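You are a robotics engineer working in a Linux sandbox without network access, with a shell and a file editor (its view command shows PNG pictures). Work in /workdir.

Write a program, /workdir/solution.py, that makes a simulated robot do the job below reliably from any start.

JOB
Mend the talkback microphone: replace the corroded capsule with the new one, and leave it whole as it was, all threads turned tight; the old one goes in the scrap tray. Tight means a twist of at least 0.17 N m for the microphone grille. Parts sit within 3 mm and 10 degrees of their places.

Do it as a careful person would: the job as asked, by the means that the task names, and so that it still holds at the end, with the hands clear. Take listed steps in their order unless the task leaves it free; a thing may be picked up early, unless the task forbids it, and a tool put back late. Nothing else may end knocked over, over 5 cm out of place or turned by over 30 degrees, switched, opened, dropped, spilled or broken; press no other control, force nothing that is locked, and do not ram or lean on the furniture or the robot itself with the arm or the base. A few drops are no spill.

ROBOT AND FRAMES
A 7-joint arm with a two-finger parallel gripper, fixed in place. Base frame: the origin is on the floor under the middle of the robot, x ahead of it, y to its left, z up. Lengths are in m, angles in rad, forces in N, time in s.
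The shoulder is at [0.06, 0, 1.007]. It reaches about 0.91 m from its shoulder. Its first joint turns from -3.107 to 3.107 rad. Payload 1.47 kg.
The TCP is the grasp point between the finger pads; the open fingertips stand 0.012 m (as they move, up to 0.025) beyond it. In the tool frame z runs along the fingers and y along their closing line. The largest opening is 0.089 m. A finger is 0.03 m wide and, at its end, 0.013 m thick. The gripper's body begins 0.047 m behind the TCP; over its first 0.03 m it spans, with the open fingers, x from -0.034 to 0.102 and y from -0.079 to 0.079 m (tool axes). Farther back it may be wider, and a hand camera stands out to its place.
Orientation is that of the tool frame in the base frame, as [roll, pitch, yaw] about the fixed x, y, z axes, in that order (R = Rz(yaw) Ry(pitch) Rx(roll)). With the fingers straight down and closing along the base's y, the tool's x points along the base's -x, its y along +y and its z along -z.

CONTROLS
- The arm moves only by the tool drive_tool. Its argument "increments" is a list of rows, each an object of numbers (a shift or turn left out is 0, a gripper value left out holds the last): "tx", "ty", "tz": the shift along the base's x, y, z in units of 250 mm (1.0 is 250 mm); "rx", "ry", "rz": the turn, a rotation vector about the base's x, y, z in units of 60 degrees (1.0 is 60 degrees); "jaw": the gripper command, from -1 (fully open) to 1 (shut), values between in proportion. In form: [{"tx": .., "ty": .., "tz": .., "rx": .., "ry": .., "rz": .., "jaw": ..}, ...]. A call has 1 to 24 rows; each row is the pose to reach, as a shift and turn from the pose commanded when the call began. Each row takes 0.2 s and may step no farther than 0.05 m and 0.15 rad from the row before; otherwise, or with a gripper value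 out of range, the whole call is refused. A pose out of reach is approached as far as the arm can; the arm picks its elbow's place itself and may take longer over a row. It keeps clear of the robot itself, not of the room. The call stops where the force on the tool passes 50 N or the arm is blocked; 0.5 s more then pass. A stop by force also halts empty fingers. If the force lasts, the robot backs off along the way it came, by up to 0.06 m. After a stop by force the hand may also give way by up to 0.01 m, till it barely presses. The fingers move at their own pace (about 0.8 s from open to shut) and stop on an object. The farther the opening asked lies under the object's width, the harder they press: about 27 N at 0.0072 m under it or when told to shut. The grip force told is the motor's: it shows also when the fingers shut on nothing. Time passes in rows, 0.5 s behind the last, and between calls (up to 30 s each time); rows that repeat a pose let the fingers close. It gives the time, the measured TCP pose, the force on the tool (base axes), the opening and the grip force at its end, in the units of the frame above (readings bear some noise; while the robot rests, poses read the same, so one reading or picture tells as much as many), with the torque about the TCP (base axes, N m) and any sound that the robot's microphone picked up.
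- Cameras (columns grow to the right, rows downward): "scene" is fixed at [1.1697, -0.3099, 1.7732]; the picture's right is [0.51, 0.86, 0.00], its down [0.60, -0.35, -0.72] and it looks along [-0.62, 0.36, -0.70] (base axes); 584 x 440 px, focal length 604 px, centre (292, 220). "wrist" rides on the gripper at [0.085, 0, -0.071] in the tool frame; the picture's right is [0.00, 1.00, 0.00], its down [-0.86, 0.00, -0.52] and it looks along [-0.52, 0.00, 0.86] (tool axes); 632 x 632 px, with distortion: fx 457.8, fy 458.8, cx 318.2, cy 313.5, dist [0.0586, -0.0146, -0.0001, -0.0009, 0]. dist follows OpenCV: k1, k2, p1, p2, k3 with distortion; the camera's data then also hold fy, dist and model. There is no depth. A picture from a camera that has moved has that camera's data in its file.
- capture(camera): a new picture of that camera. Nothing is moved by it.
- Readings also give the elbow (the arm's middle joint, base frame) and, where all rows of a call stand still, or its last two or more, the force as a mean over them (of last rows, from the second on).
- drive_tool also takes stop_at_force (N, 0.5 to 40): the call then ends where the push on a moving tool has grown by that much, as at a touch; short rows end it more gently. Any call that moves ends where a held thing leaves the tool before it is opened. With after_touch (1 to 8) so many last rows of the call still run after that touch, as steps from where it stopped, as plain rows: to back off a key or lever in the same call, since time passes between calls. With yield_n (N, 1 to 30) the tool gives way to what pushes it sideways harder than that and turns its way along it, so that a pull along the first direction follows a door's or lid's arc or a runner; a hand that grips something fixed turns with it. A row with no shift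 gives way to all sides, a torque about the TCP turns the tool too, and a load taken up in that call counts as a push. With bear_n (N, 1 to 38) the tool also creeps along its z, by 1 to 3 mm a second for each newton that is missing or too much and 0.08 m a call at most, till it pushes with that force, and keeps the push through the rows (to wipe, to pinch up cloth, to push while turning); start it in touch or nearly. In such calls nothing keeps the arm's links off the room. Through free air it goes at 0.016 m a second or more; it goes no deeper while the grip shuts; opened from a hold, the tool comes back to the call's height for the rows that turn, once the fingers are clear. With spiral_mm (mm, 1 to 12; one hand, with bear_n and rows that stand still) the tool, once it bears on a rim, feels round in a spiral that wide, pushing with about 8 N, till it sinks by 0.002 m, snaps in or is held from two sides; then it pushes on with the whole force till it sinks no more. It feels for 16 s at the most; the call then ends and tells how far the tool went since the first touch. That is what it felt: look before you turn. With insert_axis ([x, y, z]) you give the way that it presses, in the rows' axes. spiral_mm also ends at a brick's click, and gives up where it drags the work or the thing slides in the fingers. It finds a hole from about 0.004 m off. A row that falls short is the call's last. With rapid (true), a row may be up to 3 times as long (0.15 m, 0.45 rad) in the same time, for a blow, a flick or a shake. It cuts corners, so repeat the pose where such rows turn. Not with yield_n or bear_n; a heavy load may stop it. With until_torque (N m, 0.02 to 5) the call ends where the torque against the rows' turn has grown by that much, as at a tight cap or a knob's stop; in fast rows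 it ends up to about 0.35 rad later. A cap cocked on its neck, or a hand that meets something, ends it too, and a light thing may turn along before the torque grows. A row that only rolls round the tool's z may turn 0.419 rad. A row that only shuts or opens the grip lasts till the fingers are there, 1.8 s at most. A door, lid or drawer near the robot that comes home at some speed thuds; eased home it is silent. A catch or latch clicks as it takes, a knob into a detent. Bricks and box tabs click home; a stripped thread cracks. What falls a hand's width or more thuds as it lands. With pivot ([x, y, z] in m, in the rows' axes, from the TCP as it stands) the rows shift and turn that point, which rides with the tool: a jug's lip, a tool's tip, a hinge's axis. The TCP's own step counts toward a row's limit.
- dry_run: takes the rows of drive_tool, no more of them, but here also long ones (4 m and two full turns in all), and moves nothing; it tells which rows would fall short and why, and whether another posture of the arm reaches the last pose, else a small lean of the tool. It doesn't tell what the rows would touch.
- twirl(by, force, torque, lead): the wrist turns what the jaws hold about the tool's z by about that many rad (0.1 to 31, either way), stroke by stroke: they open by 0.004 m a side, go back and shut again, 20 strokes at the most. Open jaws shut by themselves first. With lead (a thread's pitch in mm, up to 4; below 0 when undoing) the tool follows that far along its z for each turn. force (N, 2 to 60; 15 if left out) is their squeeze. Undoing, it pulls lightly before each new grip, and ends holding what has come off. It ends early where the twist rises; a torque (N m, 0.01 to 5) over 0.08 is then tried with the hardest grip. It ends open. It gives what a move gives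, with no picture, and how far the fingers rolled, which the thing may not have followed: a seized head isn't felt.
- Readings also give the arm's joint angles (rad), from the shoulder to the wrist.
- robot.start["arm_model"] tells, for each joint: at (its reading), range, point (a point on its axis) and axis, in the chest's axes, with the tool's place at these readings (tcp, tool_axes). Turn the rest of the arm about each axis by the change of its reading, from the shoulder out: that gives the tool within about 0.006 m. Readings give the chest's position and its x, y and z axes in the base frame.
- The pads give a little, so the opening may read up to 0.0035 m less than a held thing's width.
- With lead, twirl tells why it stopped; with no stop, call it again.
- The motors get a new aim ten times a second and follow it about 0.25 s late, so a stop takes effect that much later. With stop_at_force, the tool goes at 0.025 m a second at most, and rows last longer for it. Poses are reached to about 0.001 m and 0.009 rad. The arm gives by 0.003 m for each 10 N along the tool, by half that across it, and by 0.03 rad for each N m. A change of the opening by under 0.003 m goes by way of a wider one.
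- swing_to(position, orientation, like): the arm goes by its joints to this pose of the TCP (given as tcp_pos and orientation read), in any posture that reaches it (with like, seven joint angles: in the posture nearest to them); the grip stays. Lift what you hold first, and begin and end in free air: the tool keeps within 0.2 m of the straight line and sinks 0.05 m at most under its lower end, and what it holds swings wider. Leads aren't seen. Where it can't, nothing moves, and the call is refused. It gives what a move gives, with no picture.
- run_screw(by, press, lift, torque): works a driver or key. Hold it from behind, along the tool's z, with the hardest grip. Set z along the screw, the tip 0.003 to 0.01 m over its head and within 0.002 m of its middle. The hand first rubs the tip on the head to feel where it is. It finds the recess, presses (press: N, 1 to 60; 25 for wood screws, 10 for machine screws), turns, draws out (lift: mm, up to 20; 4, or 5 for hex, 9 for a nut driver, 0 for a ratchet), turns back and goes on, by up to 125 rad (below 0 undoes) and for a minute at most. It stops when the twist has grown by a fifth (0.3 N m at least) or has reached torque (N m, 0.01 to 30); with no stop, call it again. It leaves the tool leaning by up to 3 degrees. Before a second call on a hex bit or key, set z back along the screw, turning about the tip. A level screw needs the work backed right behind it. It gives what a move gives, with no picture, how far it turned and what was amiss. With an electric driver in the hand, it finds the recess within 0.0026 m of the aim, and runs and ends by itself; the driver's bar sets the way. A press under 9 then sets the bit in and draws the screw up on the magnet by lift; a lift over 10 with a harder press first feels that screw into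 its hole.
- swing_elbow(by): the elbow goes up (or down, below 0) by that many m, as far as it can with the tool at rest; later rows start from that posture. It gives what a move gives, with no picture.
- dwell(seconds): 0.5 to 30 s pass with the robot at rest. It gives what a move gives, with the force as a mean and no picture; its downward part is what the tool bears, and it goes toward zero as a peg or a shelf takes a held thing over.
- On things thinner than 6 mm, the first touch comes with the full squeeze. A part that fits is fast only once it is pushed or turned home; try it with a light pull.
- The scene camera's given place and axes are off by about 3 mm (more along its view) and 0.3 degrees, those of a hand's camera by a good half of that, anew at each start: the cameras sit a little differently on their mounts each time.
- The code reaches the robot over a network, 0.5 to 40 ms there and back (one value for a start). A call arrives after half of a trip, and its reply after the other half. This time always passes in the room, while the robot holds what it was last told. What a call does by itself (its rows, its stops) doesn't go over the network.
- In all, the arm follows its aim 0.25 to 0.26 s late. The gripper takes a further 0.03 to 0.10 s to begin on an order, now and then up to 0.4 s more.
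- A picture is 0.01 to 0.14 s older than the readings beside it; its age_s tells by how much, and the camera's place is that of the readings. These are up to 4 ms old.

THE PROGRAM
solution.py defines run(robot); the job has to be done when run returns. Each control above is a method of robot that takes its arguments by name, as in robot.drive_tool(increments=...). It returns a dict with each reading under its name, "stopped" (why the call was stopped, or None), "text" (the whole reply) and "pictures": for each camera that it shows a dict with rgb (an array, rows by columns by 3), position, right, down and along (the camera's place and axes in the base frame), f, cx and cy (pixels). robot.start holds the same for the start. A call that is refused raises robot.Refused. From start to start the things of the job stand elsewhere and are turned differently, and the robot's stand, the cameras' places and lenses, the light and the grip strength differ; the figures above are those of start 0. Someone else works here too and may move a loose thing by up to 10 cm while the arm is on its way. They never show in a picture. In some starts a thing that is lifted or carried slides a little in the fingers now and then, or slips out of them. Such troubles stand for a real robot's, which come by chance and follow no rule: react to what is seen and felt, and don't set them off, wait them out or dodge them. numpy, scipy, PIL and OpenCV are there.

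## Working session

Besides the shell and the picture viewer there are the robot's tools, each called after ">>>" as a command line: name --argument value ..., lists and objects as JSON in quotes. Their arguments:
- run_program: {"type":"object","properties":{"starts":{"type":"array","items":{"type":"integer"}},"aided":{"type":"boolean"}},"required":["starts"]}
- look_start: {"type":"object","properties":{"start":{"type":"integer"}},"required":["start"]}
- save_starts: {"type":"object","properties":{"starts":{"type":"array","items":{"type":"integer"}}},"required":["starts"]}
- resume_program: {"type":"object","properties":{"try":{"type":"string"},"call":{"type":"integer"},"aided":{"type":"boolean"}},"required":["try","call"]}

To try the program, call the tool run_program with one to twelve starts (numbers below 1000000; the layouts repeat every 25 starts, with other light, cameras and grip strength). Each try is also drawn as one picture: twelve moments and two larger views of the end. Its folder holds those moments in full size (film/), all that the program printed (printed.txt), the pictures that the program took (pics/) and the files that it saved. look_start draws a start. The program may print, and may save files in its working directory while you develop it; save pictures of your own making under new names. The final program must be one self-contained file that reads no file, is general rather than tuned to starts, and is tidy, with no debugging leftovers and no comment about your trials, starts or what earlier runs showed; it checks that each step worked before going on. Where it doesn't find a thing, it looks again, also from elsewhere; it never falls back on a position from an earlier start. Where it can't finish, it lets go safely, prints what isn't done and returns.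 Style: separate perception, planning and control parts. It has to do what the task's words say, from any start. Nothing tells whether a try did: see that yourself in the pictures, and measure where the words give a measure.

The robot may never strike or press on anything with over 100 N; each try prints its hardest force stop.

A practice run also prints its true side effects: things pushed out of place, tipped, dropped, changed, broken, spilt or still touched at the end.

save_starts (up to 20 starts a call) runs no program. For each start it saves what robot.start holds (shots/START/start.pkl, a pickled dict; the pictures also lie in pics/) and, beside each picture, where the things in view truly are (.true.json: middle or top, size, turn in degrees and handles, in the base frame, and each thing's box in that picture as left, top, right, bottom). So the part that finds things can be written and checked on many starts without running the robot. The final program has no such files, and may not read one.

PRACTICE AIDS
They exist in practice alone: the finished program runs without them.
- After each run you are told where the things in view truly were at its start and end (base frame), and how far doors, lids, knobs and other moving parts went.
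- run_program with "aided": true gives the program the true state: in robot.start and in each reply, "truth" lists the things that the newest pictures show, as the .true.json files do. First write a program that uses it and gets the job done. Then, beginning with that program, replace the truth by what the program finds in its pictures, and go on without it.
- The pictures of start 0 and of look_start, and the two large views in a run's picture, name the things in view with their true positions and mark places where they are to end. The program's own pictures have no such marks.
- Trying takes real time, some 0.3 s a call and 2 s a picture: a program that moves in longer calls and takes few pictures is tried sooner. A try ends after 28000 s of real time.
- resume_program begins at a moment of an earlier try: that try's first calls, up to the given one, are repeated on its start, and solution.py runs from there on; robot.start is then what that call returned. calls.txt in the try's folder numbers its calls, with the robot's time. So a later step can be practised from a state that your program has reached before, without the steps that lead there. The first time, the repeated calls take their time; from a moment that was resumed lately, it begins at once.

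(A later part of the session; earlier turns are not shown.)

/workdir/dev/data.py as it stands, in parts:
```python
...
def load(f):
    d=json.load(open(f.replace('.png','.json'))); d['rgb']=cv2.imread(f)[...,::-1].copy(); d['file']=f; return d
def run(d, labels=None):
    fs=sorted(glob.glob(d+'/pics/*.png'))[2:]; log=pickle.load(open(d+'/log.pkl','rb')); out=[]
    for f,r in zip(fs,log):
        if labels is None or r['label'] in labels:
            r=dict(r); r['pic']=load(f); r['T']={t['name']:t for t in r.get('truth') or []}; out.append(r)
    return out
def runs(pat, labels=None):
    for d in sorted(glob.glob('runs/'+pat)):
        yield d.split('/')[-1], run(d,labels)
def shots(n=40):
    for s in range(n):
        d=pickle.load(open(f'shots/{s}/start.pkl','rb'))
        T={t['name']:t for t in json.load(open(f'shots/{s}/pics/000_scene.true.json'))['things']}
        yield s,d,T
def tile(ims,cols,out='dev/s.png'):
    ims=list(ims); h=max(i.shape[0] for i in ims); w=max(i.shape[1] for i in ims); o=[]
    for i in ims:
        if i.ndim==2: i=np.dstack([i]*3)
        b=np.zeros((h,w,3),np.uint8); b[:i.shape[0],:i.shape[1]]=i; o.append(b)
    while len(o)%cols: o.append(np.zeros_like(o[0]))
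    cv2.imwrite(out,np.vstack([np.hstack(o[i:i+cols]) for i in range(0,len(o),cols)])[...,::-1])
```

```bash
cd /workdir && cat dev/base.py dev/cam.py dev/data.py dev/sheet.py && cat dev/aided_v1.py
```

```text
import numpy as np, cv2, pickle
from scipy.spatial.transform import Rotation as Rot

def down(heading, lean=0.0):
    """fingers down, the camera looks along heading; lean>0 tips the fingers forward"""
    return (Rot.from_euler('z', heading) * Rot.from_euler('y', -lean) * Rot.from_matrix(np.diag([-1.,1,-1])))

class Arm:
    def __init__(s, robot):
        s.robot=robot; s.last=robot.start; s.jaw=None
    @property
    def pos(s): return np.array(s.last['tcp_pos'])
    @property
    def rot(s): return Rot.from_euler('xyz', s.last['orientation'])
    def log(s, tag):
        r=s.last
        ex=[l[:60] for l in r['text'].split('\n') if l.split(':')[0] not in ('time','tcp_pos','orientation','force','wrist_torque','gripper_width','grip_force','joint angles','elbow','chest position','chest axes') and not l.startswith('joints allow')]
        print(tag, r['time'], r['tcp_pos'],r['orientation'],'F',r['force'],'Tz',r['wrist_torque'][2],'w',r['gripper_width'],'g',r['grip_force'],'j7',r['joint angles'][6],ex)
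    def rows(s, d, rv, step=0.04, turn=0.14, jaw=None):
        n=max(1,int(np.ceil(max(np.linalg.norm(d)/step, np.linalg.norm(rv)/turn))))
        out=[]
        for i in range(1,n+1):
            a=np.asarray(d)*i/n/0.25; b=np.asarray(rv)*i/n/(np.pi/3)
            r=dict(zip(('tx','ty','tz','rx','ry','rz'),map(float,[*a,*b])))
            if jaw is not None: r['jaw']=jaw
            out.append(r)
        return out
    def shift(s,d,rv=(0,0,0),step=0.04,turn=0.14,jaw=None,hold=0,**kw):
        d=np.asarray(d,float); rv=np.asarray(rv,float)
        n=len(s.rows(d,rv,step,turn))
        k=int(np.ceil(n/(24-hold)))
        for i in range(k):
            rows=s.rows(d/k,rv/k,step,turn,jaw)
            if i==k-1: rows+= [rows[-1]]*hold
            s.last=s.robot.drive_tool(increments=rows,**kw)
            if s.last['stopped']: break
        return s.last
    def goto(s,p,R=None,**kw):
        rv=np.zeros(3) if R is None else (R*s.rot.inv()).as_rotvec()
        return s.shift(np.asarray(p)-s.pos,rv,**kw)
    def fine(s,p,R=None):
        s.goto(p,R); s.goto(p,R)
    def grip(s,jaw):
        s.last=s.robot.drive_tool(increments=[{'jaw':jaw}]); return s.last
    def call(s,name,**kw):
        s.last=getattr(s.robot,name)(**kw); return s.last
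    def snap(s,cam='wrist'):
        s.cap=s.robot.capture(camera=cam); return s.cap['pictures'][cam]
def thing(r,name):
    t=r['truth']
    if isinstance(t,dict): t=t.get('things',t)
    for x in t:
        if x['name'].startswith(name): return x
def brief(a):
    print('   TRUTH',[(t['name'][:9],t.get('centre'),t.get('yaw'),t.get('tilt')) for t in a.cap['truth'] if t['name'][:5] in ('micro','talkb','new c','corro')])
def tq(a,n=6):
    T=[];F=[]
    for i in range(n):
        r=a.call('dwell',seconds=0.5); T.append(r['wrist_torque']); F.append(r['force'])
    return np.round(np.mean(T,0),3), np.round(np.mean(F,0),1)
def yaws(a):
    a.snap(); return [(t['name'][:5],t['centre'][2],t.get('yaw')) for t in a.cap['truth'] if t['name'][:5] in ('micro','talkb')]
import numpy as np, cv2, json
def load(f):
    d=json.load(open(f.replace('.png','.json'))); d['rgb']=cv2.imread(f)[...,::-1].copy(); return d
def proj(d,P):
    R=np.array([d['right'],d['down'],d['along']]); q=(np.asarray(P)-d['position'])@R.T
    x=q[...,0]/q[...,2]; y=q[...,1]/q[...,2]; k=d.get('dist',[0]*5); r=x*x+y*y; s=1+k[0]*r+k[1]*r*r
    xd=x*s+2*k[2]*x*y+k[3]*(r+2*x*x); yd=y*s+k[2]*(r+2*y*y)+2*k[3]*x*y
    return np.stack([d['f']*xd+d['cx'],d.get('fy',d['f'])*yd+d['cy']],-1)
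import glob, pickle, json, numpy as np, cv2
def load(f):
    d=json.load(open(f.replace('.png','.json'))); d['rgb']=cv2.imread(f)[...,::-1].copy(); d['file']=f; return d
def run(d, labels=None):
    fs=sorted(glob.glob(d+'/pics/*.png'))[2:]; log=pickle.load(open(d+'/log.pkl','rb')); out=[]
    for f,r in zip(fs,log):
        if labels is None or r['label'] in labels:
            r=dict(r); r['pic']=load(f); r['T']={t['name']:t for t in r.get('truth') or []}; out.append(r)
    return out
def runs(pat, labels=None):
    for d in sorted(glob.glob('runs/'+pat)):
        yield d.split('/')[-1], run(d,labels)
def shots(n=40):
    for s in range(n):
        d=pickle.load(open(f'shots/{s}/start.pkl','rb'))
        T={t['name']:t for t in json.load(open(f'shots/{s}/pics/000_scene.true.json'))['things']}
        yield s,d,T
def tile(ims,cols,out='dev/s.png'):
    ims=list(ims); h=max(i.shape[0] for i in ims); w=max(i.shape[1] for i in ims); o=[]
    for i in ims:
        if i.ndim==2: i=np.dstack([i]*3)
        b=np.zeros((h,w,3),np.uint8); b[:i.shape[0],:i.shape[1]]=i; o.append(b)
    while len(o)%cols: o.append(np.zeros_like(o[0]))
    cv2.imwrite(out,np.vstack([np.hstack(o[i:i+cols]) for i in range(0,len(o),cols)])[...,::-1])
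import sys, glob, cv2, numpy as np
# sheet.py out cols size files...
out=sys.argv[1]; cols=int(sys.argv[2]); sz=int(sys.argv[3]); fs=sys.argv[4:]
ims=[]
for f in fs:
    a=cv2.imread(f); h,w=a.shape[:2]; k=sz/max(h,w); a=cv2.resize(a,None,fx=k,fy=k,interpolation=cv2.INTER_AREA if k<1 else cv2.INTER_CUBIC)
    b=np.zeros((sz,sz,3),np.uint8); b[:a.shape[0],:a.shape[1]]=a[:sz,:sz]; cv2.putText(b,f.split('/')[1][:14]+' '+f.split('/')[-1][:9],(3,14),0,0.45,(0,255,0),1); ims.append(b)
while len(ims)%cols: ims.append(np.zeros_like(ims[0]))
cv2.imwrite(out,np.vstack([np.hstack(ims[i:i+cols]) for i in range(0,len(ims),cols)]))
import numpy as np, cv2, pickle
from scipy.spatial.transform import Rotation as Rot

def down(heading, lean=0.0):
    """fingers down, the camera looks along heading; lean>0 tips the fingers forward"""
    return (Rot.from_euler('z', heading) * Rot.from_euler('y', -lean) * Rot.from_matrix(np.diag([-1.,1,-1])))

class Arm:
    def __init__(s, robot):
        s.robot=robot; s.last=robot.start; s.jaw=None
    @property
    def pos(s): return np.array(s.last['tcp_pos'])
    @property
    def rot(s): return Rot.from_euler('xyz', s.last['orientation'])
    def log(s, tag):
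        r=s.last
        ex=[l[:60] for l in r['text'].split('\n') if l.split(':')[0] not in ('time','tcp_pos','orientation','force','wrist_torque','gripper_width','grip_force','joint angles','elbow','chest position','chest axes') and not l.startswith('joints allow')]
        print(tag, r['time'], r['tcp_pos'],r['orientation'],'F',r['force'],'Tz',r['wrist_torque'][2],'w',r['gripper_width'],'g',r['grip_force'],'j7',r['joint angles'][6],ex)
    def rows(s, d, rv, step=0.04, turn=0.14, jaw=None):
        n=max(1,int(np.ceil(max(np.linalg.norm(d)/step, np.linalg.norm(rv)/turn))))
        out=[]
        for i in range(1,n+1):
            a=np.asarray(d)*i/n/0.25; b=np.asarray(rv)*i/n/(np.pi/3)
            r=dict(zip(('tx','ty','tz','rx','ry','rz'),map(float,[*a,*b])))
            if jaw is not None: r['jaw']=jaw
            out.append(r)
        return out
    def shift(s,d,rv=(0,0,0),step=0.04,turn=0.14,jaw=None,hold=0,**kw):
        d=np.asarray(d,float); rv=np.asarray(rv,float)
        n=len(s.rows(d,rv,step,turn))
        k=int(np.ceil(n/(24-hold)))
        for i in range(k):
            rows=s.rows(d/k,rv/k,step,turn,jaw)
            if i==k-1: rows+= [rows[-1]]*hold
            s.last=s.robot.drive_tool(increments=rows,**kw)
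            if s.last['stopped']: break
        return s.last
    def goto(s,p,R=None,**kw):
        rv=np.zeros(3) if R is None else (R*s.rot.inv()).as_rotvec()
        return s.shift(np.asarray(p)-s.pos,rv,**kw)
    def fine(s,p,R=None):
        s.goto(p,R); s.goto(p,R)
    def grip(s,jaw):
        s.last=s.robot.drive_tool(increments=[{'jaw':jaw}]); return s.last
    def call(s,name,**kw):
        s.last=getattr(s.robot,name)(**kw); return s.last
    def snap(s,cam='wrist'):
        s.cap=s.robot.capture(camera=cam); return s.cap['pictures'][cam]
def thing(r,name):
    t=r['truth']
    if isinstance(t,dict): t=t.get('things',t)
    for x in t:
        if x['name'].startswith(name): return x
def brief(a):
    print('   TRUTH',[(t['name'][:9],t.get('centre'),t.get('yaw'),t.get('tilt')) for t in a.cap['truth'] if t['name'][:5] in ('micro','talkb','new c','corro')])
def tq(a,n=6):
    T=[];F=[]
    for i in range(n):
        r=a.call('dwell',seconds=0.5); T.append(r['wrist_torque']); F.append(r['force'])
    return np.round(np.mean(T,0),3), np.round(np.mean(F,0),1)
def yaws(a):
    a.snap(); return [(t['name'][:5],t['centre'][2],t.get('yaw')) for t in a.cap['truth'] if t['name'][:5] in ('micro','talkb')]
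Z=np.array([0,0,1.])
def wrap(x): return (x+np.pi)%(2*np.pi)-np.pi
class Lost(Exception): pass
class A(Arm):
    rec=[]
    def look(s,label,cam='wrist'):
        p=s.snap(cam); s.rec.append(dict(label=label,cam=cam,pos=s.pos,ori=s.last['orientation'],width=s.last['gripper_width'],truth=s.cap['truth']))
        pickle.dump(s.rec,open('log.pkl','wb'))
        for t in s.cap['truth']:
            old=s.known.get(t['name'])
            s.known[t['name']]=t
    def xy(s,n):
        t=s.known[n]; return np.array(t.get('centre',t.get('top')))*[1,1,0]
    def go(s,p,h=None,**kw):
        rv=np.zeros(3)
        if h is not None:
            x=s.rot.apply([-1,0,0]); h0=np.arctan2(x[1],x[0]); r0=np.arctan2(s.pos[1],s.pos[0]-.06); r1=np.arctan2(p[1],p[0]-.06)
            rel0=-np.pi-s.last['joint angles'][6]; rel0+=wrap(h0-r0-rel0)
            rel1=(h-r1)%(2*np.pi)-2*np.pi
            turn=rel1+r1-rel0-r0
            if abs(turn)>1.2:
                s.shift([0,0,0],turn*Z*0.8,turn=0.41); s.check()
            s.goto(p,down(h),**kw)
        else: s.goto(p,**kw)
        s.check()
    def check(s):
        if s.last['stopped'] and 'as much as was asked' not in s.last['stopped']:
            s.log('STOP'); print(s.last['stopped'])
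        if s.held and s.last['gripper_width']<0.015: raise Lost()
def safe(h,p):
    r=np.arctan2(p[1],p[0]-.06); rel=wrap(h-r)
    return h if abs(rel)>0.3 else r+0.3*np.sign(rel)
def run(robot):
    a=A(robot); a.known={t['name']:t for t in robot.start['truth']}; a.held=None
    try: job(a)
    except Lost:
        a.log('LOST '+a.held); a.look('lost'); a.look('lost','scene'); brief(a); a.call('dwell',seconds=3); a.grip(-1); a.goto(a.pos*[1,1,0]+0.98*Z); a.look('lost'); a.look('lost','scene'); brief(a)
def job(a):
    m=a.xy('talkback microphone'); rad=np.arctan2(m[1],m[0]-.06); u=np.array([np.cos(rad),np.sin(rad),0])
    a.go(m-0.10*u+1.10*Z,rad-0.35); a.look('over')
    m=a.xy('talkback microphone'); rad=np.arctan2(m[1],m[0]-.06)
    a.go(m+0.95*Z,rad-0.4); a.look('mic')
    a.go(m+0.95*Z,rad-0.4-np.pi); a.look('mic')
    a.go(m+0.95*Z,rad-2*np.pi+0.5); a.look('mic')
    m=a.xy('talkback microphone')
    a.grip(-0.45); a.go(m+0.90*Z); a.go(m+0.895*Z)
    for k in range(4):
        a.grip(1); a.shift(0.0008*Z,5.2*Z,turn=0.41); a.check()
        if k<3: a.grip(-0.4); a.shift(0*Z,-5.2*Z,turn=0.41)
    a.log('undone'); a.look('grille_in_hand'); a.held='grille'
    a.shift(0.012*Z,step=0.004,stop_at_force=5); a.log('pull'); a.check()
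    a.go(m+0.955*Z); a.look('grille_in_hand')
    c=a.xy('new capsule'); t=a.xy('talk scrap')
    side=(m-t)/np.linalg.norm(m-t); back=np.array([side[1],-side[0],0])
    best=None
    for ang in np.arange(0,6.28,0.1):
      for d in (0.115,0.14):
        g=m+d*np.array([np.cos(ang),np.sin(ang),0])
        if np.linalg.norm(g-c)<0.095 or (g-m)@side<0.02 or np.hypot(g[0]-.06,g[1])>0.69: continue
        sc=(g-m)@back-d
        if best is None or sc>best[0]: best=(sc,g)
    g=best[1]; v=g-m; hg=np.arctan2(v[1],v[0])+np.pi; hg=safe(hg,g)
    a.go(g+0.955*Z,hg); a.go(g+0.815*Z); a.look('grille_in_hand')
    a.shift(-0.025*Z,step=0.003,stop_at_force=3); a.log('grille down'); a.check(); a.held=None
    a.grip(-0.6); a.go(g+0.86*Z); a.look('grille_on_desk'); a.go(g+0.95*Z)
    hm=safe(np.radians(a.known['talkback microphone']['yaw']+90),m)
    a.go(m+0.95*Z,hm); a.look('old'); m=a.xy('talkback microphone'); a.grip(-0.1); a.go(m+0.905*Z); a.go(m+0.90*Z); a.grip(1); a.look('old_in_hand'); a.held='old'
    a.shift(0.02*Z,step=0.004); a.log('pulled'); a.check(); a.go(m+0.93*Z); a.look('old_in_hand')
    t=a.xy('talk scrap'); ht=safe(hm,t)
    a.go(t+0.93*Z,ht); a.look('tray'); t=a.xy('talk scrap'); a.go(t+0.82*Z); a.shift(-0.025*Z,step=0.003,stop_at_force=3); a.log('old down'); a.check(); a.held=None
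    a.grip(0); a.go(t+0.92*Z); a.grip(-1); a.look('tray_after')
    a.go(m+0.92*Z,hm); a.look('socket'); a.go(m+0.92*Z,rad+np.pi); a.look('socket')
    c=a.xy('new capsule'); hc=np.radians(a.known['new capsule']['yaw']+90)
    a.go(c+0.92*Z,safe(hc,c)); a.look('new'); c=a.xy('new capsule'); hc=np.radians(a.known['new capsule']['yaw']+90)
    hm=np.radians(a.known['talkback microphone']['yaw']+90)
    for dl in (0,-0.15,0.15,-0.3,0.3,-0.45,0.45,-0.6,0.6):
        if safe(hc+dl,c)==hc+dl and safe(hm+dl,m)==hm+dl: break
    a.go(c+0.845*Z,hc+dl); a.look('new'); a.grip(0); a.go(c+0.809*Z); a.go(c+0.809*Z); a.grip(1); a.look('new_in_hand'); a.held='new'
    a.shift(0.012*Z,step=0.003); a.check(); a.go(c+0.92*Z); m=a.xy('talkback microphone'); a.go(m+0.92*Z,hm+dl); a.look('new_in_hand'); brief(a)
    for i in range(5):
        e=(a.xy('talkback microphone')-a.xy('new capsule')); 
        if i==0: tgt=a.pos+e; tgt[2]=0.910
        if np.linalg.norm((tgt-a.pos)[:2])<0.0006 and a.pos[2]<0.912: break
        a.go(tgt)
    a.log('aim'); a.shift(-0.02*Z,step=0.002,stop_at_force=14); a.log('push'); a.check(); a.held=None
    if a.pos[2]>0.9025:
        a.last=a.robot.drive_tool(increments=[{}]*3,bear_n=10,spiral_mm=3); a.log('spiral'); print(a.last['text'][-300:])
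    a.grip(0); a.go(m+0.95*Z); a.look('new_in_mic'); brief(a); a.grip(-0.7)
    a.go(g+0.95*Z,hg); a.look('grille_on_desk'); g=a.xy('microphone grille'); a.go(g+0.86*Z); a.look('grille_on_desk'); a.go(g+0.80*Z); a.go(g+0.80*Z); a.grip(1); a.look('grille_in_hand'); a.held='grille'
    a.go(g+0.96*Z); a.go(m+0.96*Z,rad-0.5); a.look('grille_in_hand'); brief(a)
    a.go(m+0.955*Z); a.shift(-0.065*Z,step=0.005,stop_at_force=4); a.log('seat'); a.check(); a.held=None; a.look('grille_in_hand'); brief(a)
    for k in range(5):
        a.shift(-0.0008*Z,-5.0*Z,turn=0.15 if k>2 else 0.41,**(dict(until_torque=0.1) if k>2 else {})); 
        if a.last['stopped']: a.log('stroke'); break
        a.grip(-0.4); a.shift(0*Z,5.0*Z,turn=0.41); a.grip(1)
    for i in range(10):
        T,F=tq(a,4); print('T',T[2],end=' ')
        if T[2]>0.22: break
        a.shift(0*Z,-np.clip((0.24-T[2])/0.5,0.03,0.15)*Z)
    a.grip(-0.7); a.go(m+0.96*Z); a.look('end'); brief(a)
```

View /workdir/start0/pics/000_scene.png

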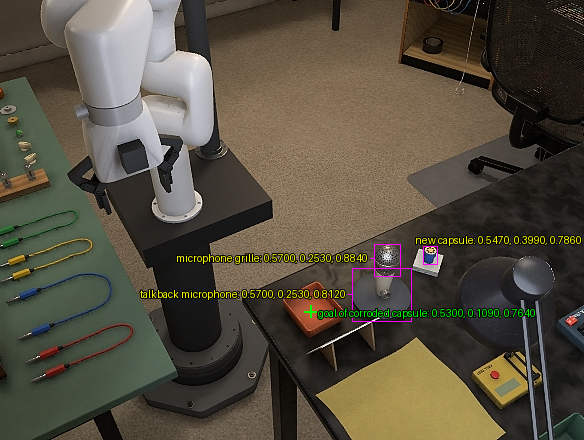

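```bash
cd /workdir && cat > dev/v1.py <<'EOF'
import sys; sys.path.insert(0,'dev')
from data import *
ims=[]
for n,rs in runs('013*',['over']):
    ims.append(cv2.resize(rs[0]['pic']['rgb'],(474,474),interpolation=cv2.INTER_AREA))
tile(ims,4)
EOF
python dev/v1.py; cat shots/0/pics/000_scene.true.json | head -80
```

```text
{"time_s": 0.0, "things": [{"name": "talkback microphone", "centre": [0.57, 0.253, 0.812], "size": [0.124, 0.124, 0.105], "yaw": -106.0, "tilt": 0, "foot_top_z": [0.76, 0.865], "box": [352, 268, 411, 321]}, {"name": "new capsule", "centre": [0.547, 0.399, 0.786], "size": [0.027, 0.027, 0.041], "yaw": -32.0, "tilt": 0, "foot_top_z": [0.766, 0.807], "box": [423, 246, 437, 264]}, {"name": "microphone grille", "centre": [0.57, 0.253, 0.884], "size": [0.05, 0.05, 0.06], "yaw": -106.0, "tilt": 0, "foot_top_z": [0.854, 0.915], "box": [374, 244, 400, 276]}, {"name": "talk scrap", "top": [0.53, 0.109, 0.764], "size": [0.084, 0.094], "yaw": -88.0}]}
```

View /workdir/dev/s.png

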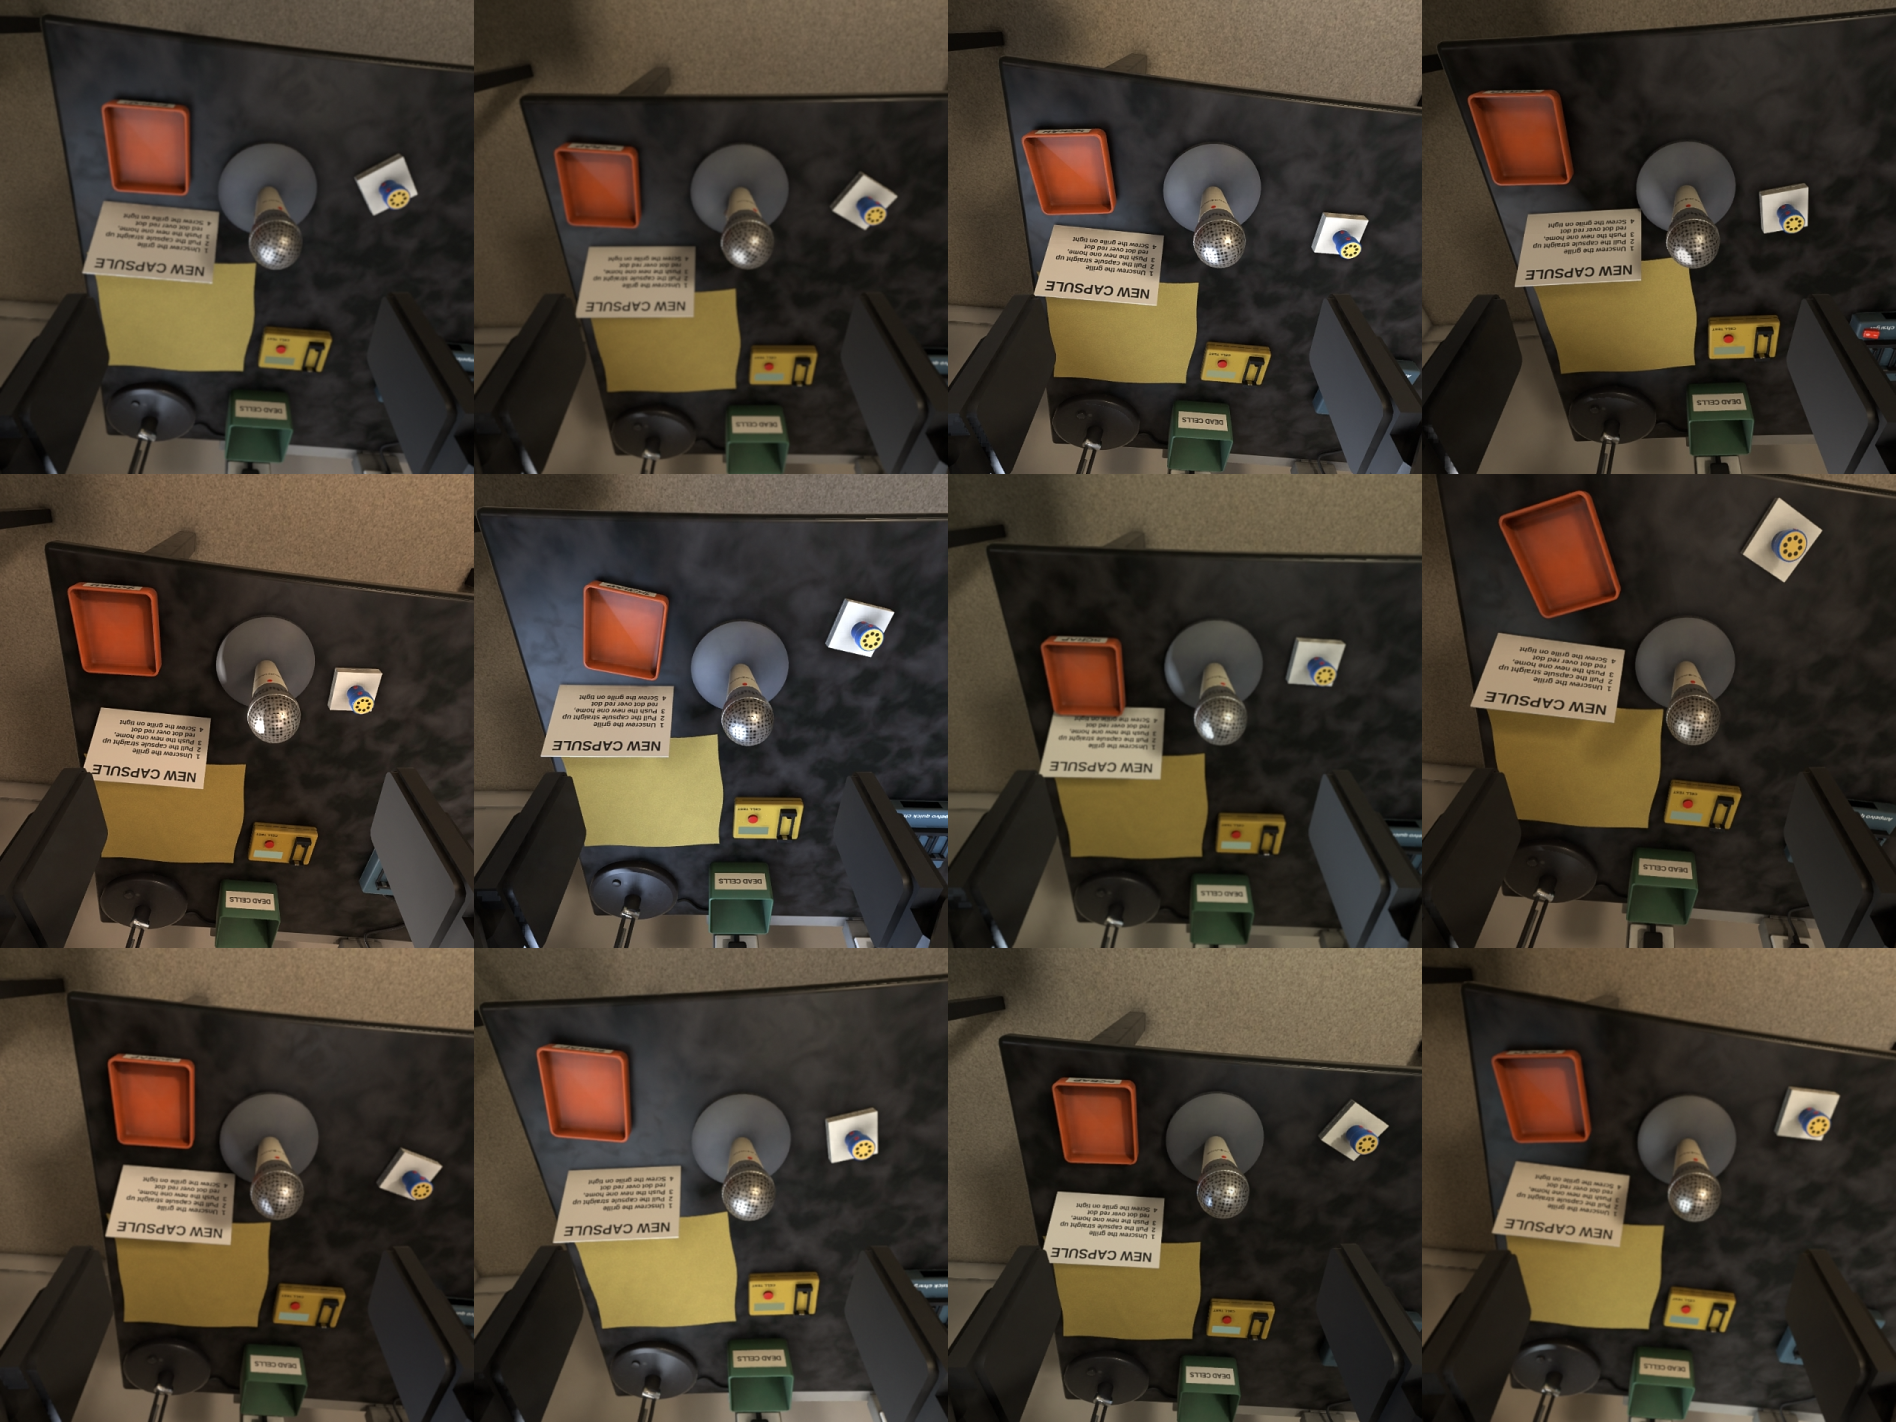

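```bash
cd /workdir && cat > dev/v1.py <<'EOF'
import sys; sys.path.insert(0,'dev')
from data import *
ims=[]
for n,rs in runs('013_start7'):
    for r in rs:
        if r['cam']!='wrist': continue
        a=cv2.resize(r['pic']['rgb'],(380,380),interpolation=cv2.INTER_AREA)
        cv2.putText(a,r['label']+' %.3f'%r['pos'][2],(3,14),0,0.5,(0,255,0),1)
        ims.append(a)
tile(ims,5)
EOF
python dev/v1.py
```

```text
(no output)
```

View /workdir/dev/s.png

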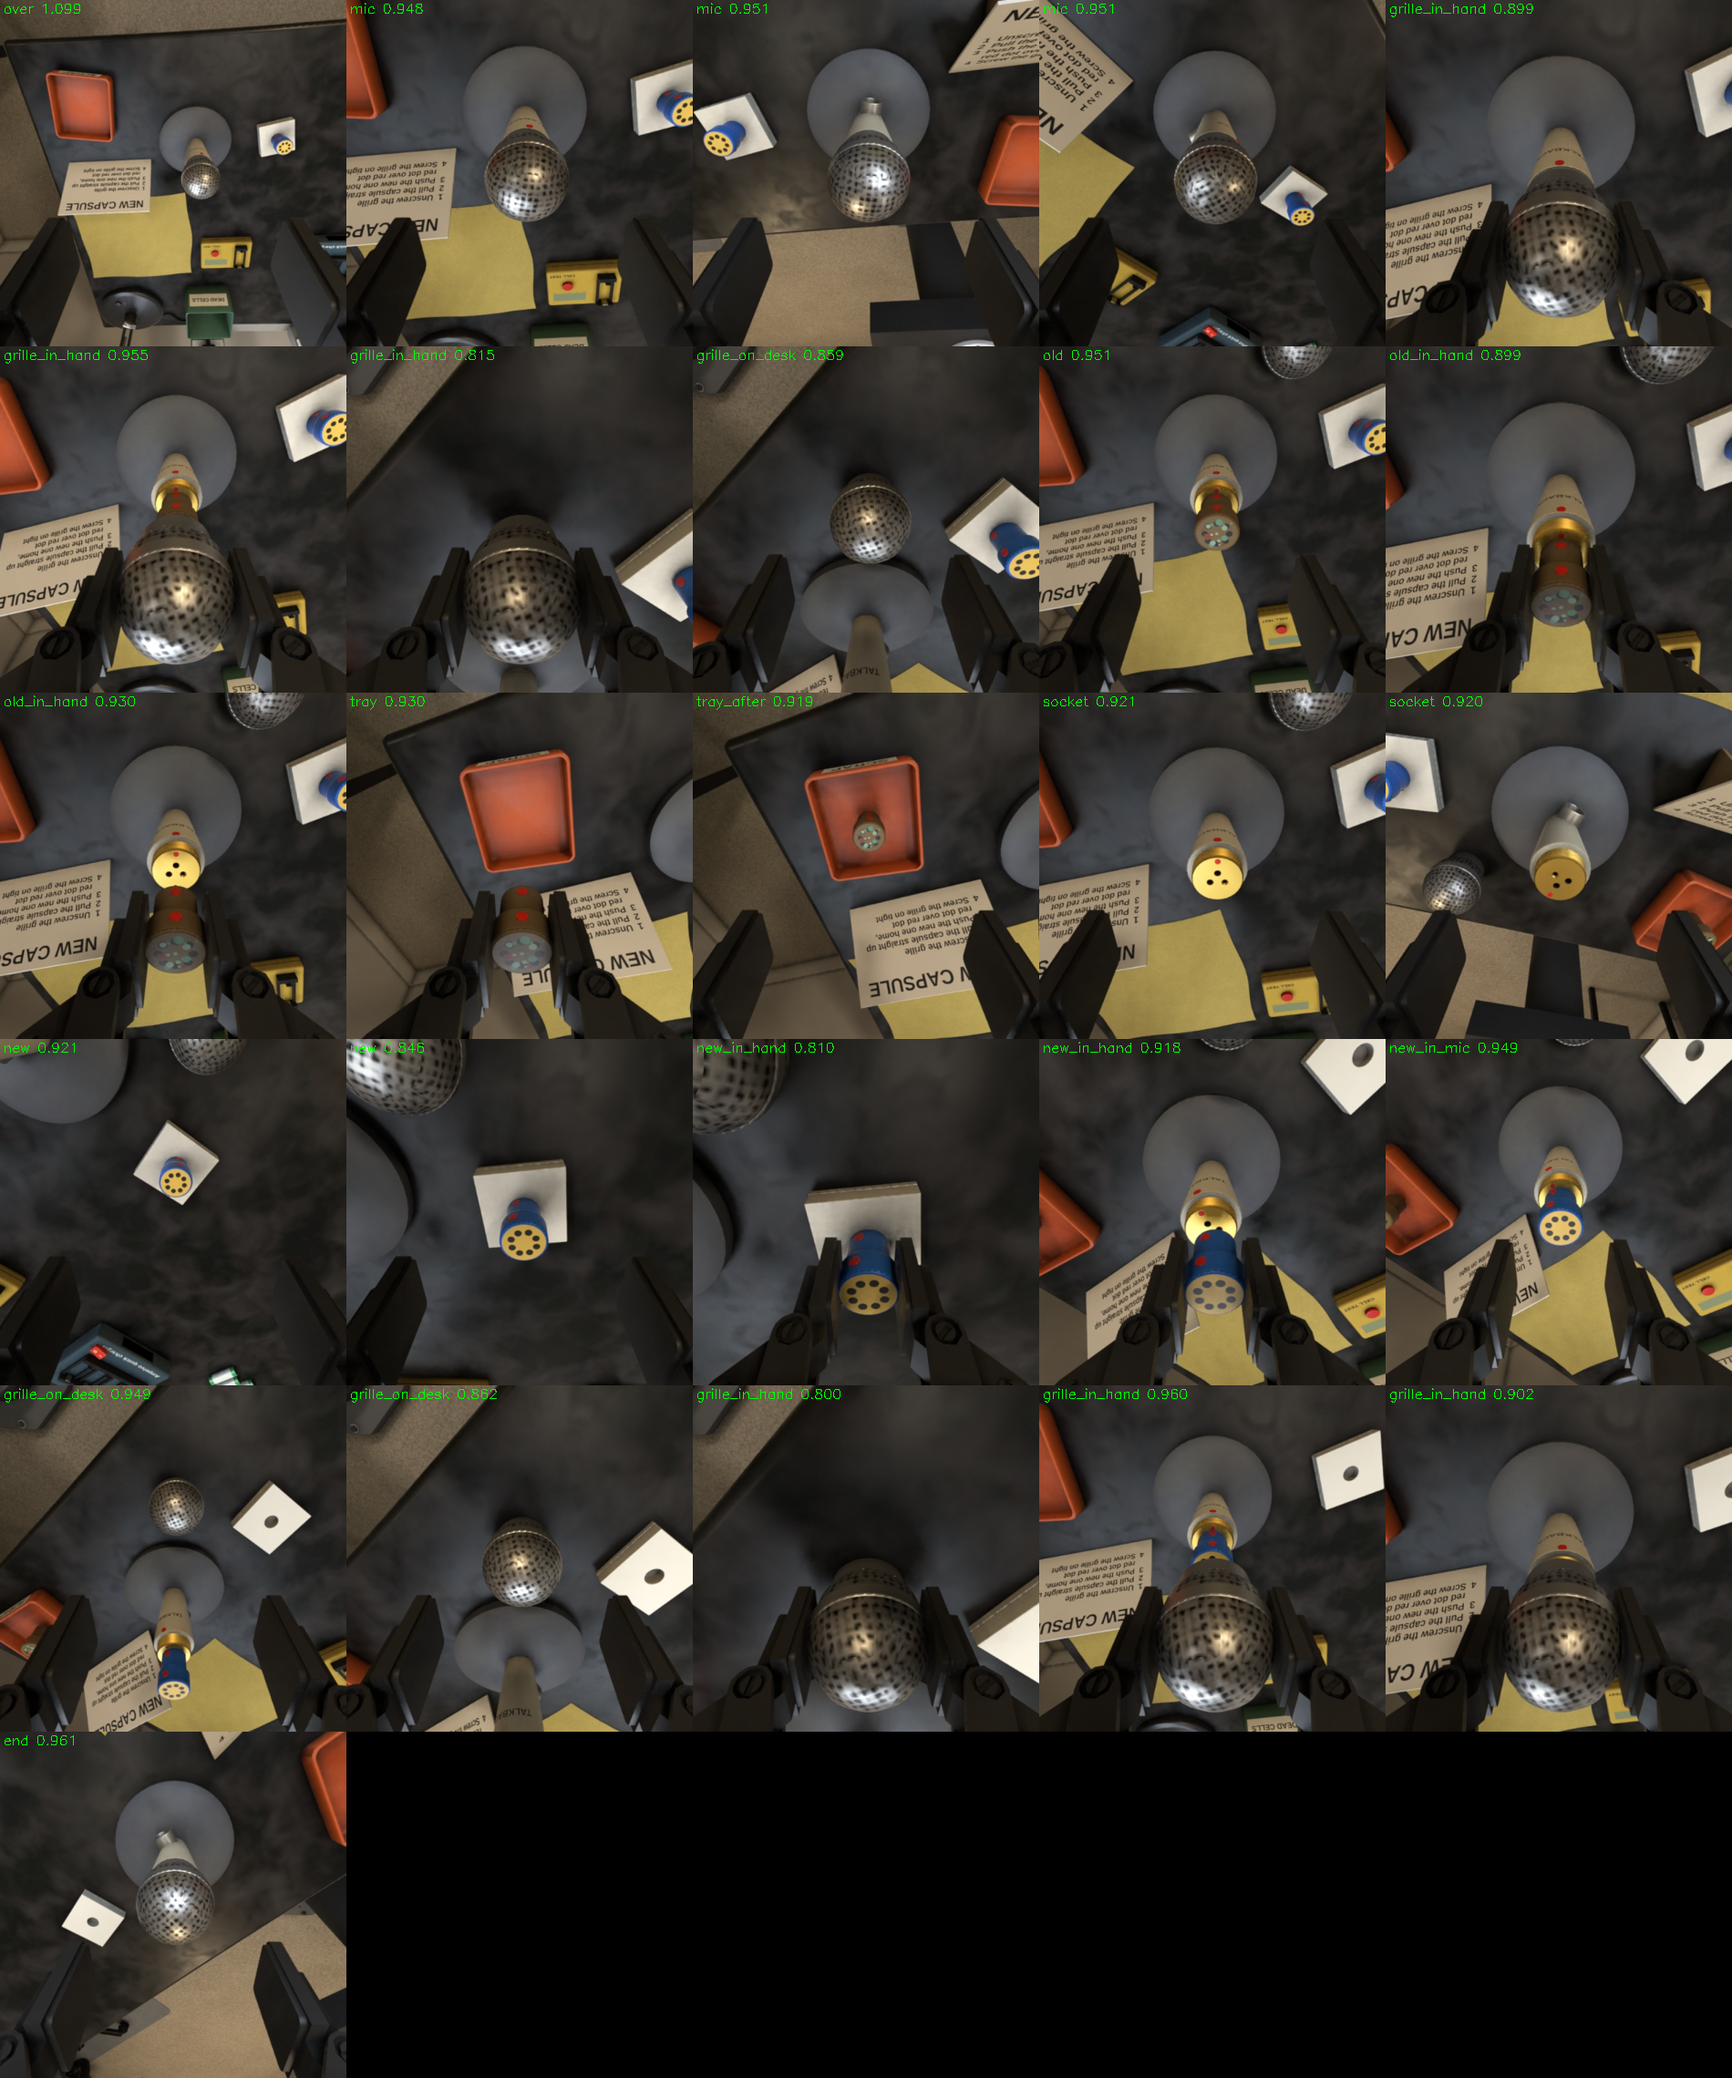

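```bash
cd /workdir && cat runs/013_start7/pics/005_wrist.json; echo; python - <<'EOF'
import sys; sys.path.insert(0,'dev')
from data import *
a=load('runs/005_start1/pics/009_wrist.png')['rgb']
rs=run('runs/013_start7')
b=[r for r in rs if r['label']=='grille_in_hand'][1]['pic']['rgb']
def g(x): return (255*(x/255.)**0.6).astype(np.uint8)
tile([cv2.resize(g(a),None,fx=1.5,fy=1.5,interpolation=cv2.INTER_CUBIC),cv2.resize(g(b[230:632,120:522]),(948,948),interpolation=cv2.INTER_CUBIC)],2)
EOF
```

```text
cat: runs/013_start7/pics/005_wrist.json: No such file or directory
```

View /workdir/dev/s.png

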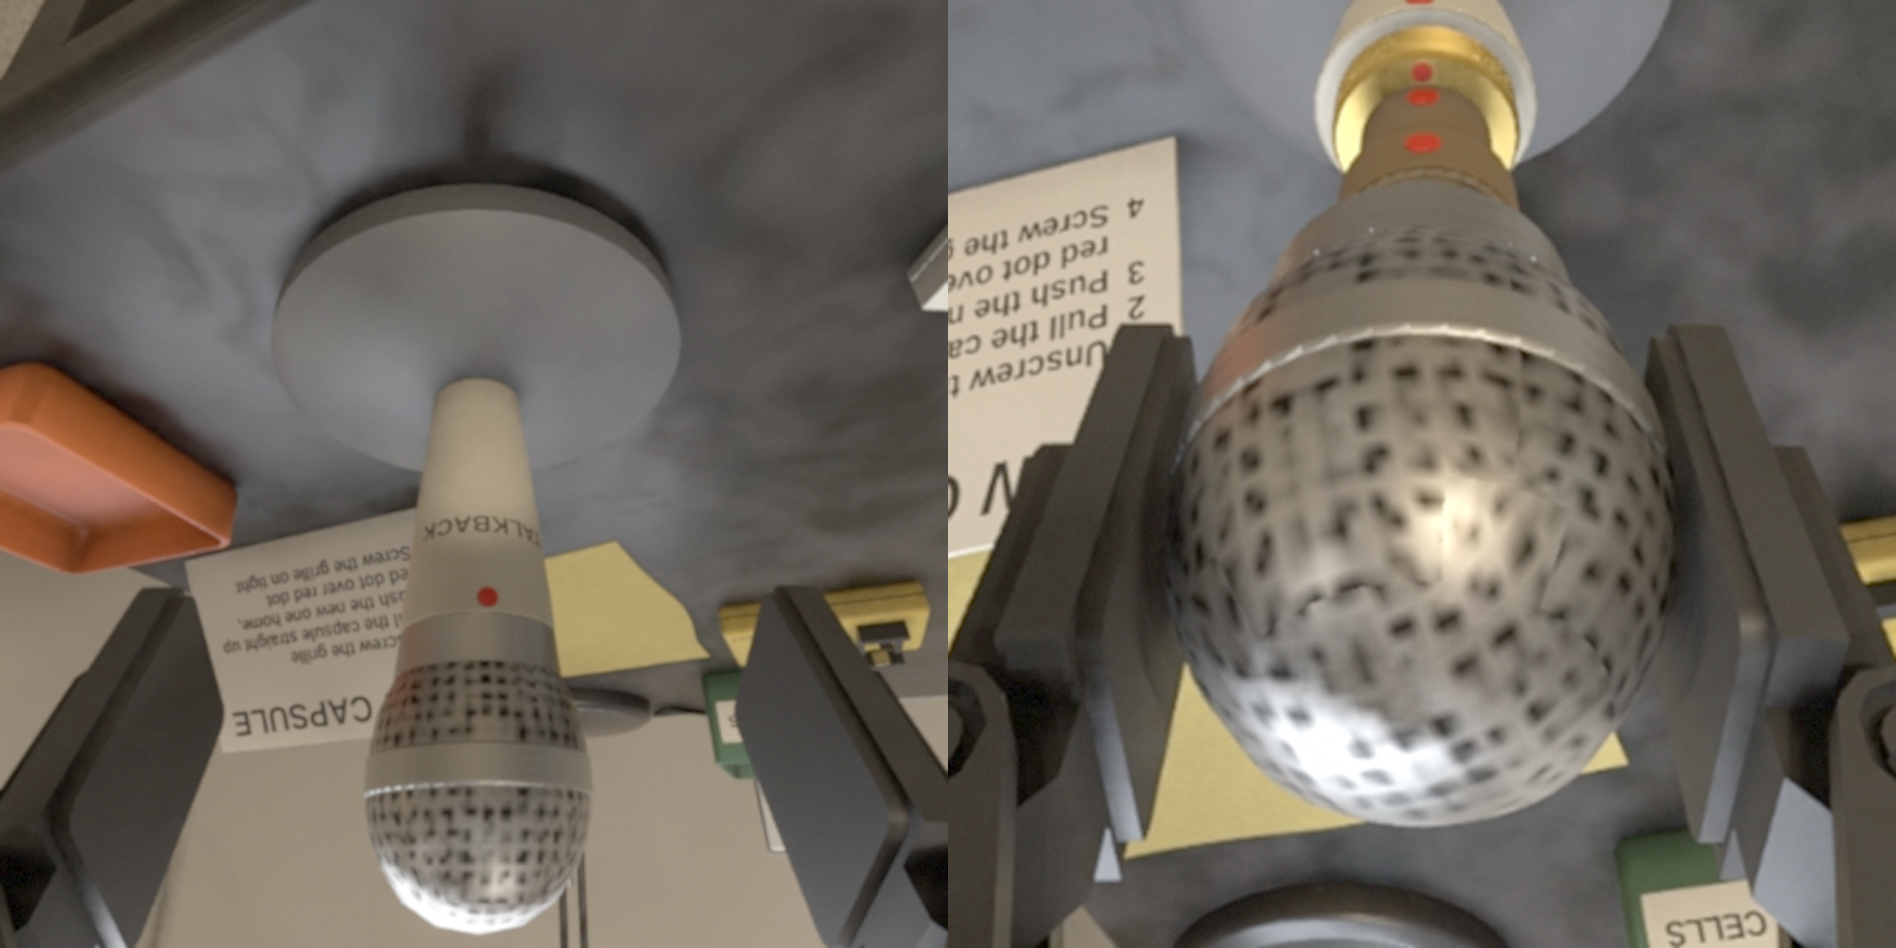

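```bash
cd /workdir && ls runs/013_start7/pics | head -8; cat $(ls runs/013_start7/pics/*.json | sed -n 5p); echo; python - <<'EOF'
import sys; sys.path.insert(0,'dev')
from data import *
for s,d,T in shots(25):
    print(s, d['tcp_pos'], d['orientation'], d['chest position'], d['joint angles'][6], [ (k[:5],v.get('centre',v.get('top'))[:2],v['yaw']) for k,v in T.items() if k!='microphone grille'])
EOF
```

```text
000_scene.json
000_scene.png
000_wrist.json
000_wrist.png
004_wrist.json
004_wrist.png
006_wrist.json
006_wrist.png
{"position": [0.7087, 0.1659, 1.0214], "right": [-0.0964, -0.9953, -0.0037], "down": [-0.8501, 0.0803, 0.5206], "along": [-0.5178, 0.0533, -0.8538], "f": 457.8, "cx": 318.2, "cy": 313.5, "fy": 458.8, "dist": [0.0586, -0.0146, -0.0001, -0.0009, 0], "model": "radial", "age_s": 0.124}
0 [0.4458, -0.1689, 1.1558] [-3.142, 0.0, 3.141] [-0.0001, -0.0, 1.0071] 2.674 [('talkb', [0.57, 0.253], -106.0), ('new c', [0.547, 0.399], -32.0), ('talk ', [0.53, 0.109], -88.0)]
1 [0.3416, 0.2543, 1.1471] [-3.141, 0.0, 3.141] [-0.0002, -0.0, 1.0068] -2.395 [('talkb', [0.622, 0.204], -122.0), ('new c', [0.636, 0.364], -101.0), ('talk ', [0.613, 0.032], -93.0)]
2 [-0.0585, 0.4516, 1.1492] [3.142, 0.0, 3.142] [-0.0, -0.0001, 1.0071] -1.314 [('talkb', [0.317, 0.573], -42.0), ('new c', [0.182, 0.634], -38.0), ('talk ', [0.382, 0.442], -56.0)]
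3 [0.3649, 0.1418, 1.1154] [-3.141, 0.0, 3.141] [-0.0002, 0.0001, 1.007] -2.403 [('talkb', [0.592, 0.208], -102.0), ('new c', [0.582, 0.335], -73.0), ('talk ', [0.608, 0.047], -90.0), ('scrap', [0.608, 0.047], -90.0)]
4 [0.463, -0.0085, 1.143] [-3.141, 0.0, 3.14] [-0.0001, 0.0001, 1.007] -2.421 [('talkb', [0.703, 0.213], -63.0), ('new c', [0.725, 0.385], -53.0), ('talk ', [0.689, 0.035], -105.0), ('scrap', [0.689, 0.035], -105.0)]
5 [0.3661, 0.3888, 1.1093] [-3.141, 0.0, -3.141] [0.0001, -0.0002, 1.0069] -2.238 [('talkb', [0.567, 0.272], -88.0), ('new c', [0.417, 0.345], -92.0), ('talk ', [0.463, 0.126], -67.0), ('white', [0.417, 0.345], -112.0), ('scrap', [0.463, 0.126], -67.0)]
6 [0.3832, 0.0201, 1.0691] [-3.141, 0.0, 3.141] [0.0001, 0.0, 1.0071] -2.41 [('talkb', [0.554, 0.234], -92.0), ('new c', [0.585, 0.424], -86.0), ('talk ', [0.515, 0.093], -89.0), ('scrap', [0.515, 0.093], -89.0)]
7 [0.4513, -0.2222, 1.1323] [3.141, 0.0, 3.142] [-0.0001, -0.0001, 1.007] 2.625 [('talkb', [0.626, 0.175], -103.0), ('new c', [0.625, 0.313], -59.0), ('talk ', [0.556, 0.0], -98.0), ('scrap', [0.556, 0.0], -98.0)]
8 [0.3898, 0.1514, 1.1509] [-3.142, 0.0, 3.141] [0.0001, 0.0001, 1.007] -2.464 [('talkb', [0.611, 0.255], -96.0), ('new c', [0.585, 0.425], -97.0), ('talk ', [0.596, 0.111], -87.0), ('scrap', [0.596, 0.111], -87.0)]
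9 [0.4184, -0.0783, 1.0982] [-3.141, 0.0, 3.142] [0.0, -0.0, 1.0071] 2.812 [('talkb', [0.547, 0.263], -92.0), ('new c', [0.489, 0.398], -69.0), ('talk ', [0.513, 0.089], -80.0), ('scrap', [0.513, 0.089], -80.0)]
10 [-0.0711, 0.3678, 1.1511] [-3.142, 0.0, -3.142] [-0.0, -0.0, 1.0071] -1.229 [('talkb', [0.234, 0.518], -26.0), ('new c', [0.136, 0.677], -24.0), ('talk ', [0.352, 0.392], -36.0)]
11 [0.2622, 0.4514, 1.1444] [-3.141, 0.0, -3.141] [-0.0, -0.0001, 1.007] -1.991 [('talkb', [0.583, 0.154], -85.0), ('new c', [0.618, 0.28], -62.0), ('talk ', [0.508, -0.026], -92.0)]
12 [0.2662, 0.3903, 1.0556] [-3.141, 0.0, 3.141] [-0.0001, 0.0, 1.0071] -2.059 [('talkb', [0.545, 0.153], -72.0), ('new c', [0.694, 0.26], -70.0), ('talk ', [0.53, -0.001], -91.0)]
13 [0.3252, 0.1463, 1.1259] [-3.141, 0.0, -3.142] [0.0, 0.0, 1.0069] -2.445 [('talkb', [0.567, 0.257], -78.0), ('new c', [0.589, 0.379], -66.0), ('talk ', [0.543, 0.079], -87.0), ('scrap', [0.543, 0.079], -87.0)]
14 [0.2349, 0.4432, 1.0646] [-3.141, 0.0, -3.141] [0.0, -0.0001, 1.0071] -1.946 [('talkb', [0.659, 0.255], -82.0), ('new c', [0.59, 0.418], -103.0), ('talk ', [0.596, 0.068], -91.0)]
15 [0.4271, 0.2498, 1.1454] [-3.142, 0.0, 3.141] [0.0001, -0.0001, 1.0069] -2.545 [('talkb', [0.21, 0.531], -33.0), ('new c', [0.151, 0.649], -14.0), ('talk ', [0.346, 0.398], -30.0), ('scrap', [0.346, 0.398], -30.0)]
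16 [0.3512, 0.0793, 1.1428] [-3.141, 0.0, -3.142] [-0.0, 0.0001, 1.007] -2.431 [('talkb', [0.644, 0.171], -79.0), ('new c', [0.637, 0.311], -81.0), ('talk ', [0.653, 0.015], -71.0)]
17 [0.4119, 0.1829, 1.0562] [3.141, 0.0, 3.142] [-0.0, -0.0001, 1.0072] -2.468 [('talkb', [0.626, 0.269], -80.0), ('new c', [0.577, 0.397], -64.0), ('talk ', [0.575, 0.109], -82.0), ('scrap', [0.575, 0.109], -82.0), ('white', [0.577, 0.397], -84.0)]
18 [0.3901, -0.2587, 1.0743] [3.142, 0.0, -3.14] [0.0001, -0.0, 1.0069] 2.482 [('talkb', [0.641, -0.324], -132.0), ('new c', [0.822, -0.289], -80.0), ('talk ', [0.522, -0.437], -130.0), ('scrap', [0.522, -0.437], -130.0)]
19 [0.1648, 0.4438, 1.1062] [3.142, 0.0, 3.142] [0.0, -0.0001, 1.007] -1.805 [('talkb', [0.243, 0.48], -57.0), ('new c', [0.159, 0.613], 3.0), ('talk ', [0.319, 0.301], -53.0), ('white', [0.159, 0.613], -17.0), ('scrap', [0.319, 0.301], -53.0)]
20 [0.4129, 0.0469, 1.1371] [3.142, 0.0, -3.142] [0.0002, 0.0, 1.007] -2.484 [('talkb', [0.567, 0.269], -115.0), ('new c', [0.531, 0.411], -45.0), ('talk ', [0.535, 0.109], -82.0), ('scrap', [0.535, 0.109], -82.0)]
21 [0.3869, 0.0595, 1.1352] [3.142, 0.0, 3.142] [0.0002, -0.0002, 1.007] -2.428 [('talkb', [0.566, 0.257], -38.0), ('new c', [0.644, 0.159], 0.0), ('talk ', [0.571, 0.052], -50.0), ('scrap', [0.571, 0.052], -50.0)]
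22 [0.3763, 0.0076, 1.071] [-3.141, 0.0, -3.142] [-0.0001, 0.0001, 1.0071] -2.419 [('talkb', [0.69, 0.262], -83.0), ('new c', [0.618, 0.415], -47.0), ('talk ', [0.625, 0.095], -68.0), ('scrap', [0.625, 0.095], -68.0)]
23 [0.4391, -0.0553, 1.0877] [3.141, 0.0, -3.142] [0.0001, -0.0002, 1.0072] -2.698 [('talkb', [0.567, 0.166], -70.0), ('new c', [0.623, 0.301], -79.0), ('talk ', [0.59, 0.004], -88.0), ('scrap', [0.59, 0.004], -88.0)]
24 [0.474, 0.2458, 1.1329] [-3.142, 0.0, 3.141] [0.0, -0.0, 1.007] -2.601 [('talkb', [0.505, 0.277], -76.0), ('new c', [0.424, 0.42], -56.0), ('talk ', [0.481, 0.122], -113.0), ('scrap', [0.481, 0.122], -113.0), ('white', [0.424, 0.42], -76.0)]
```

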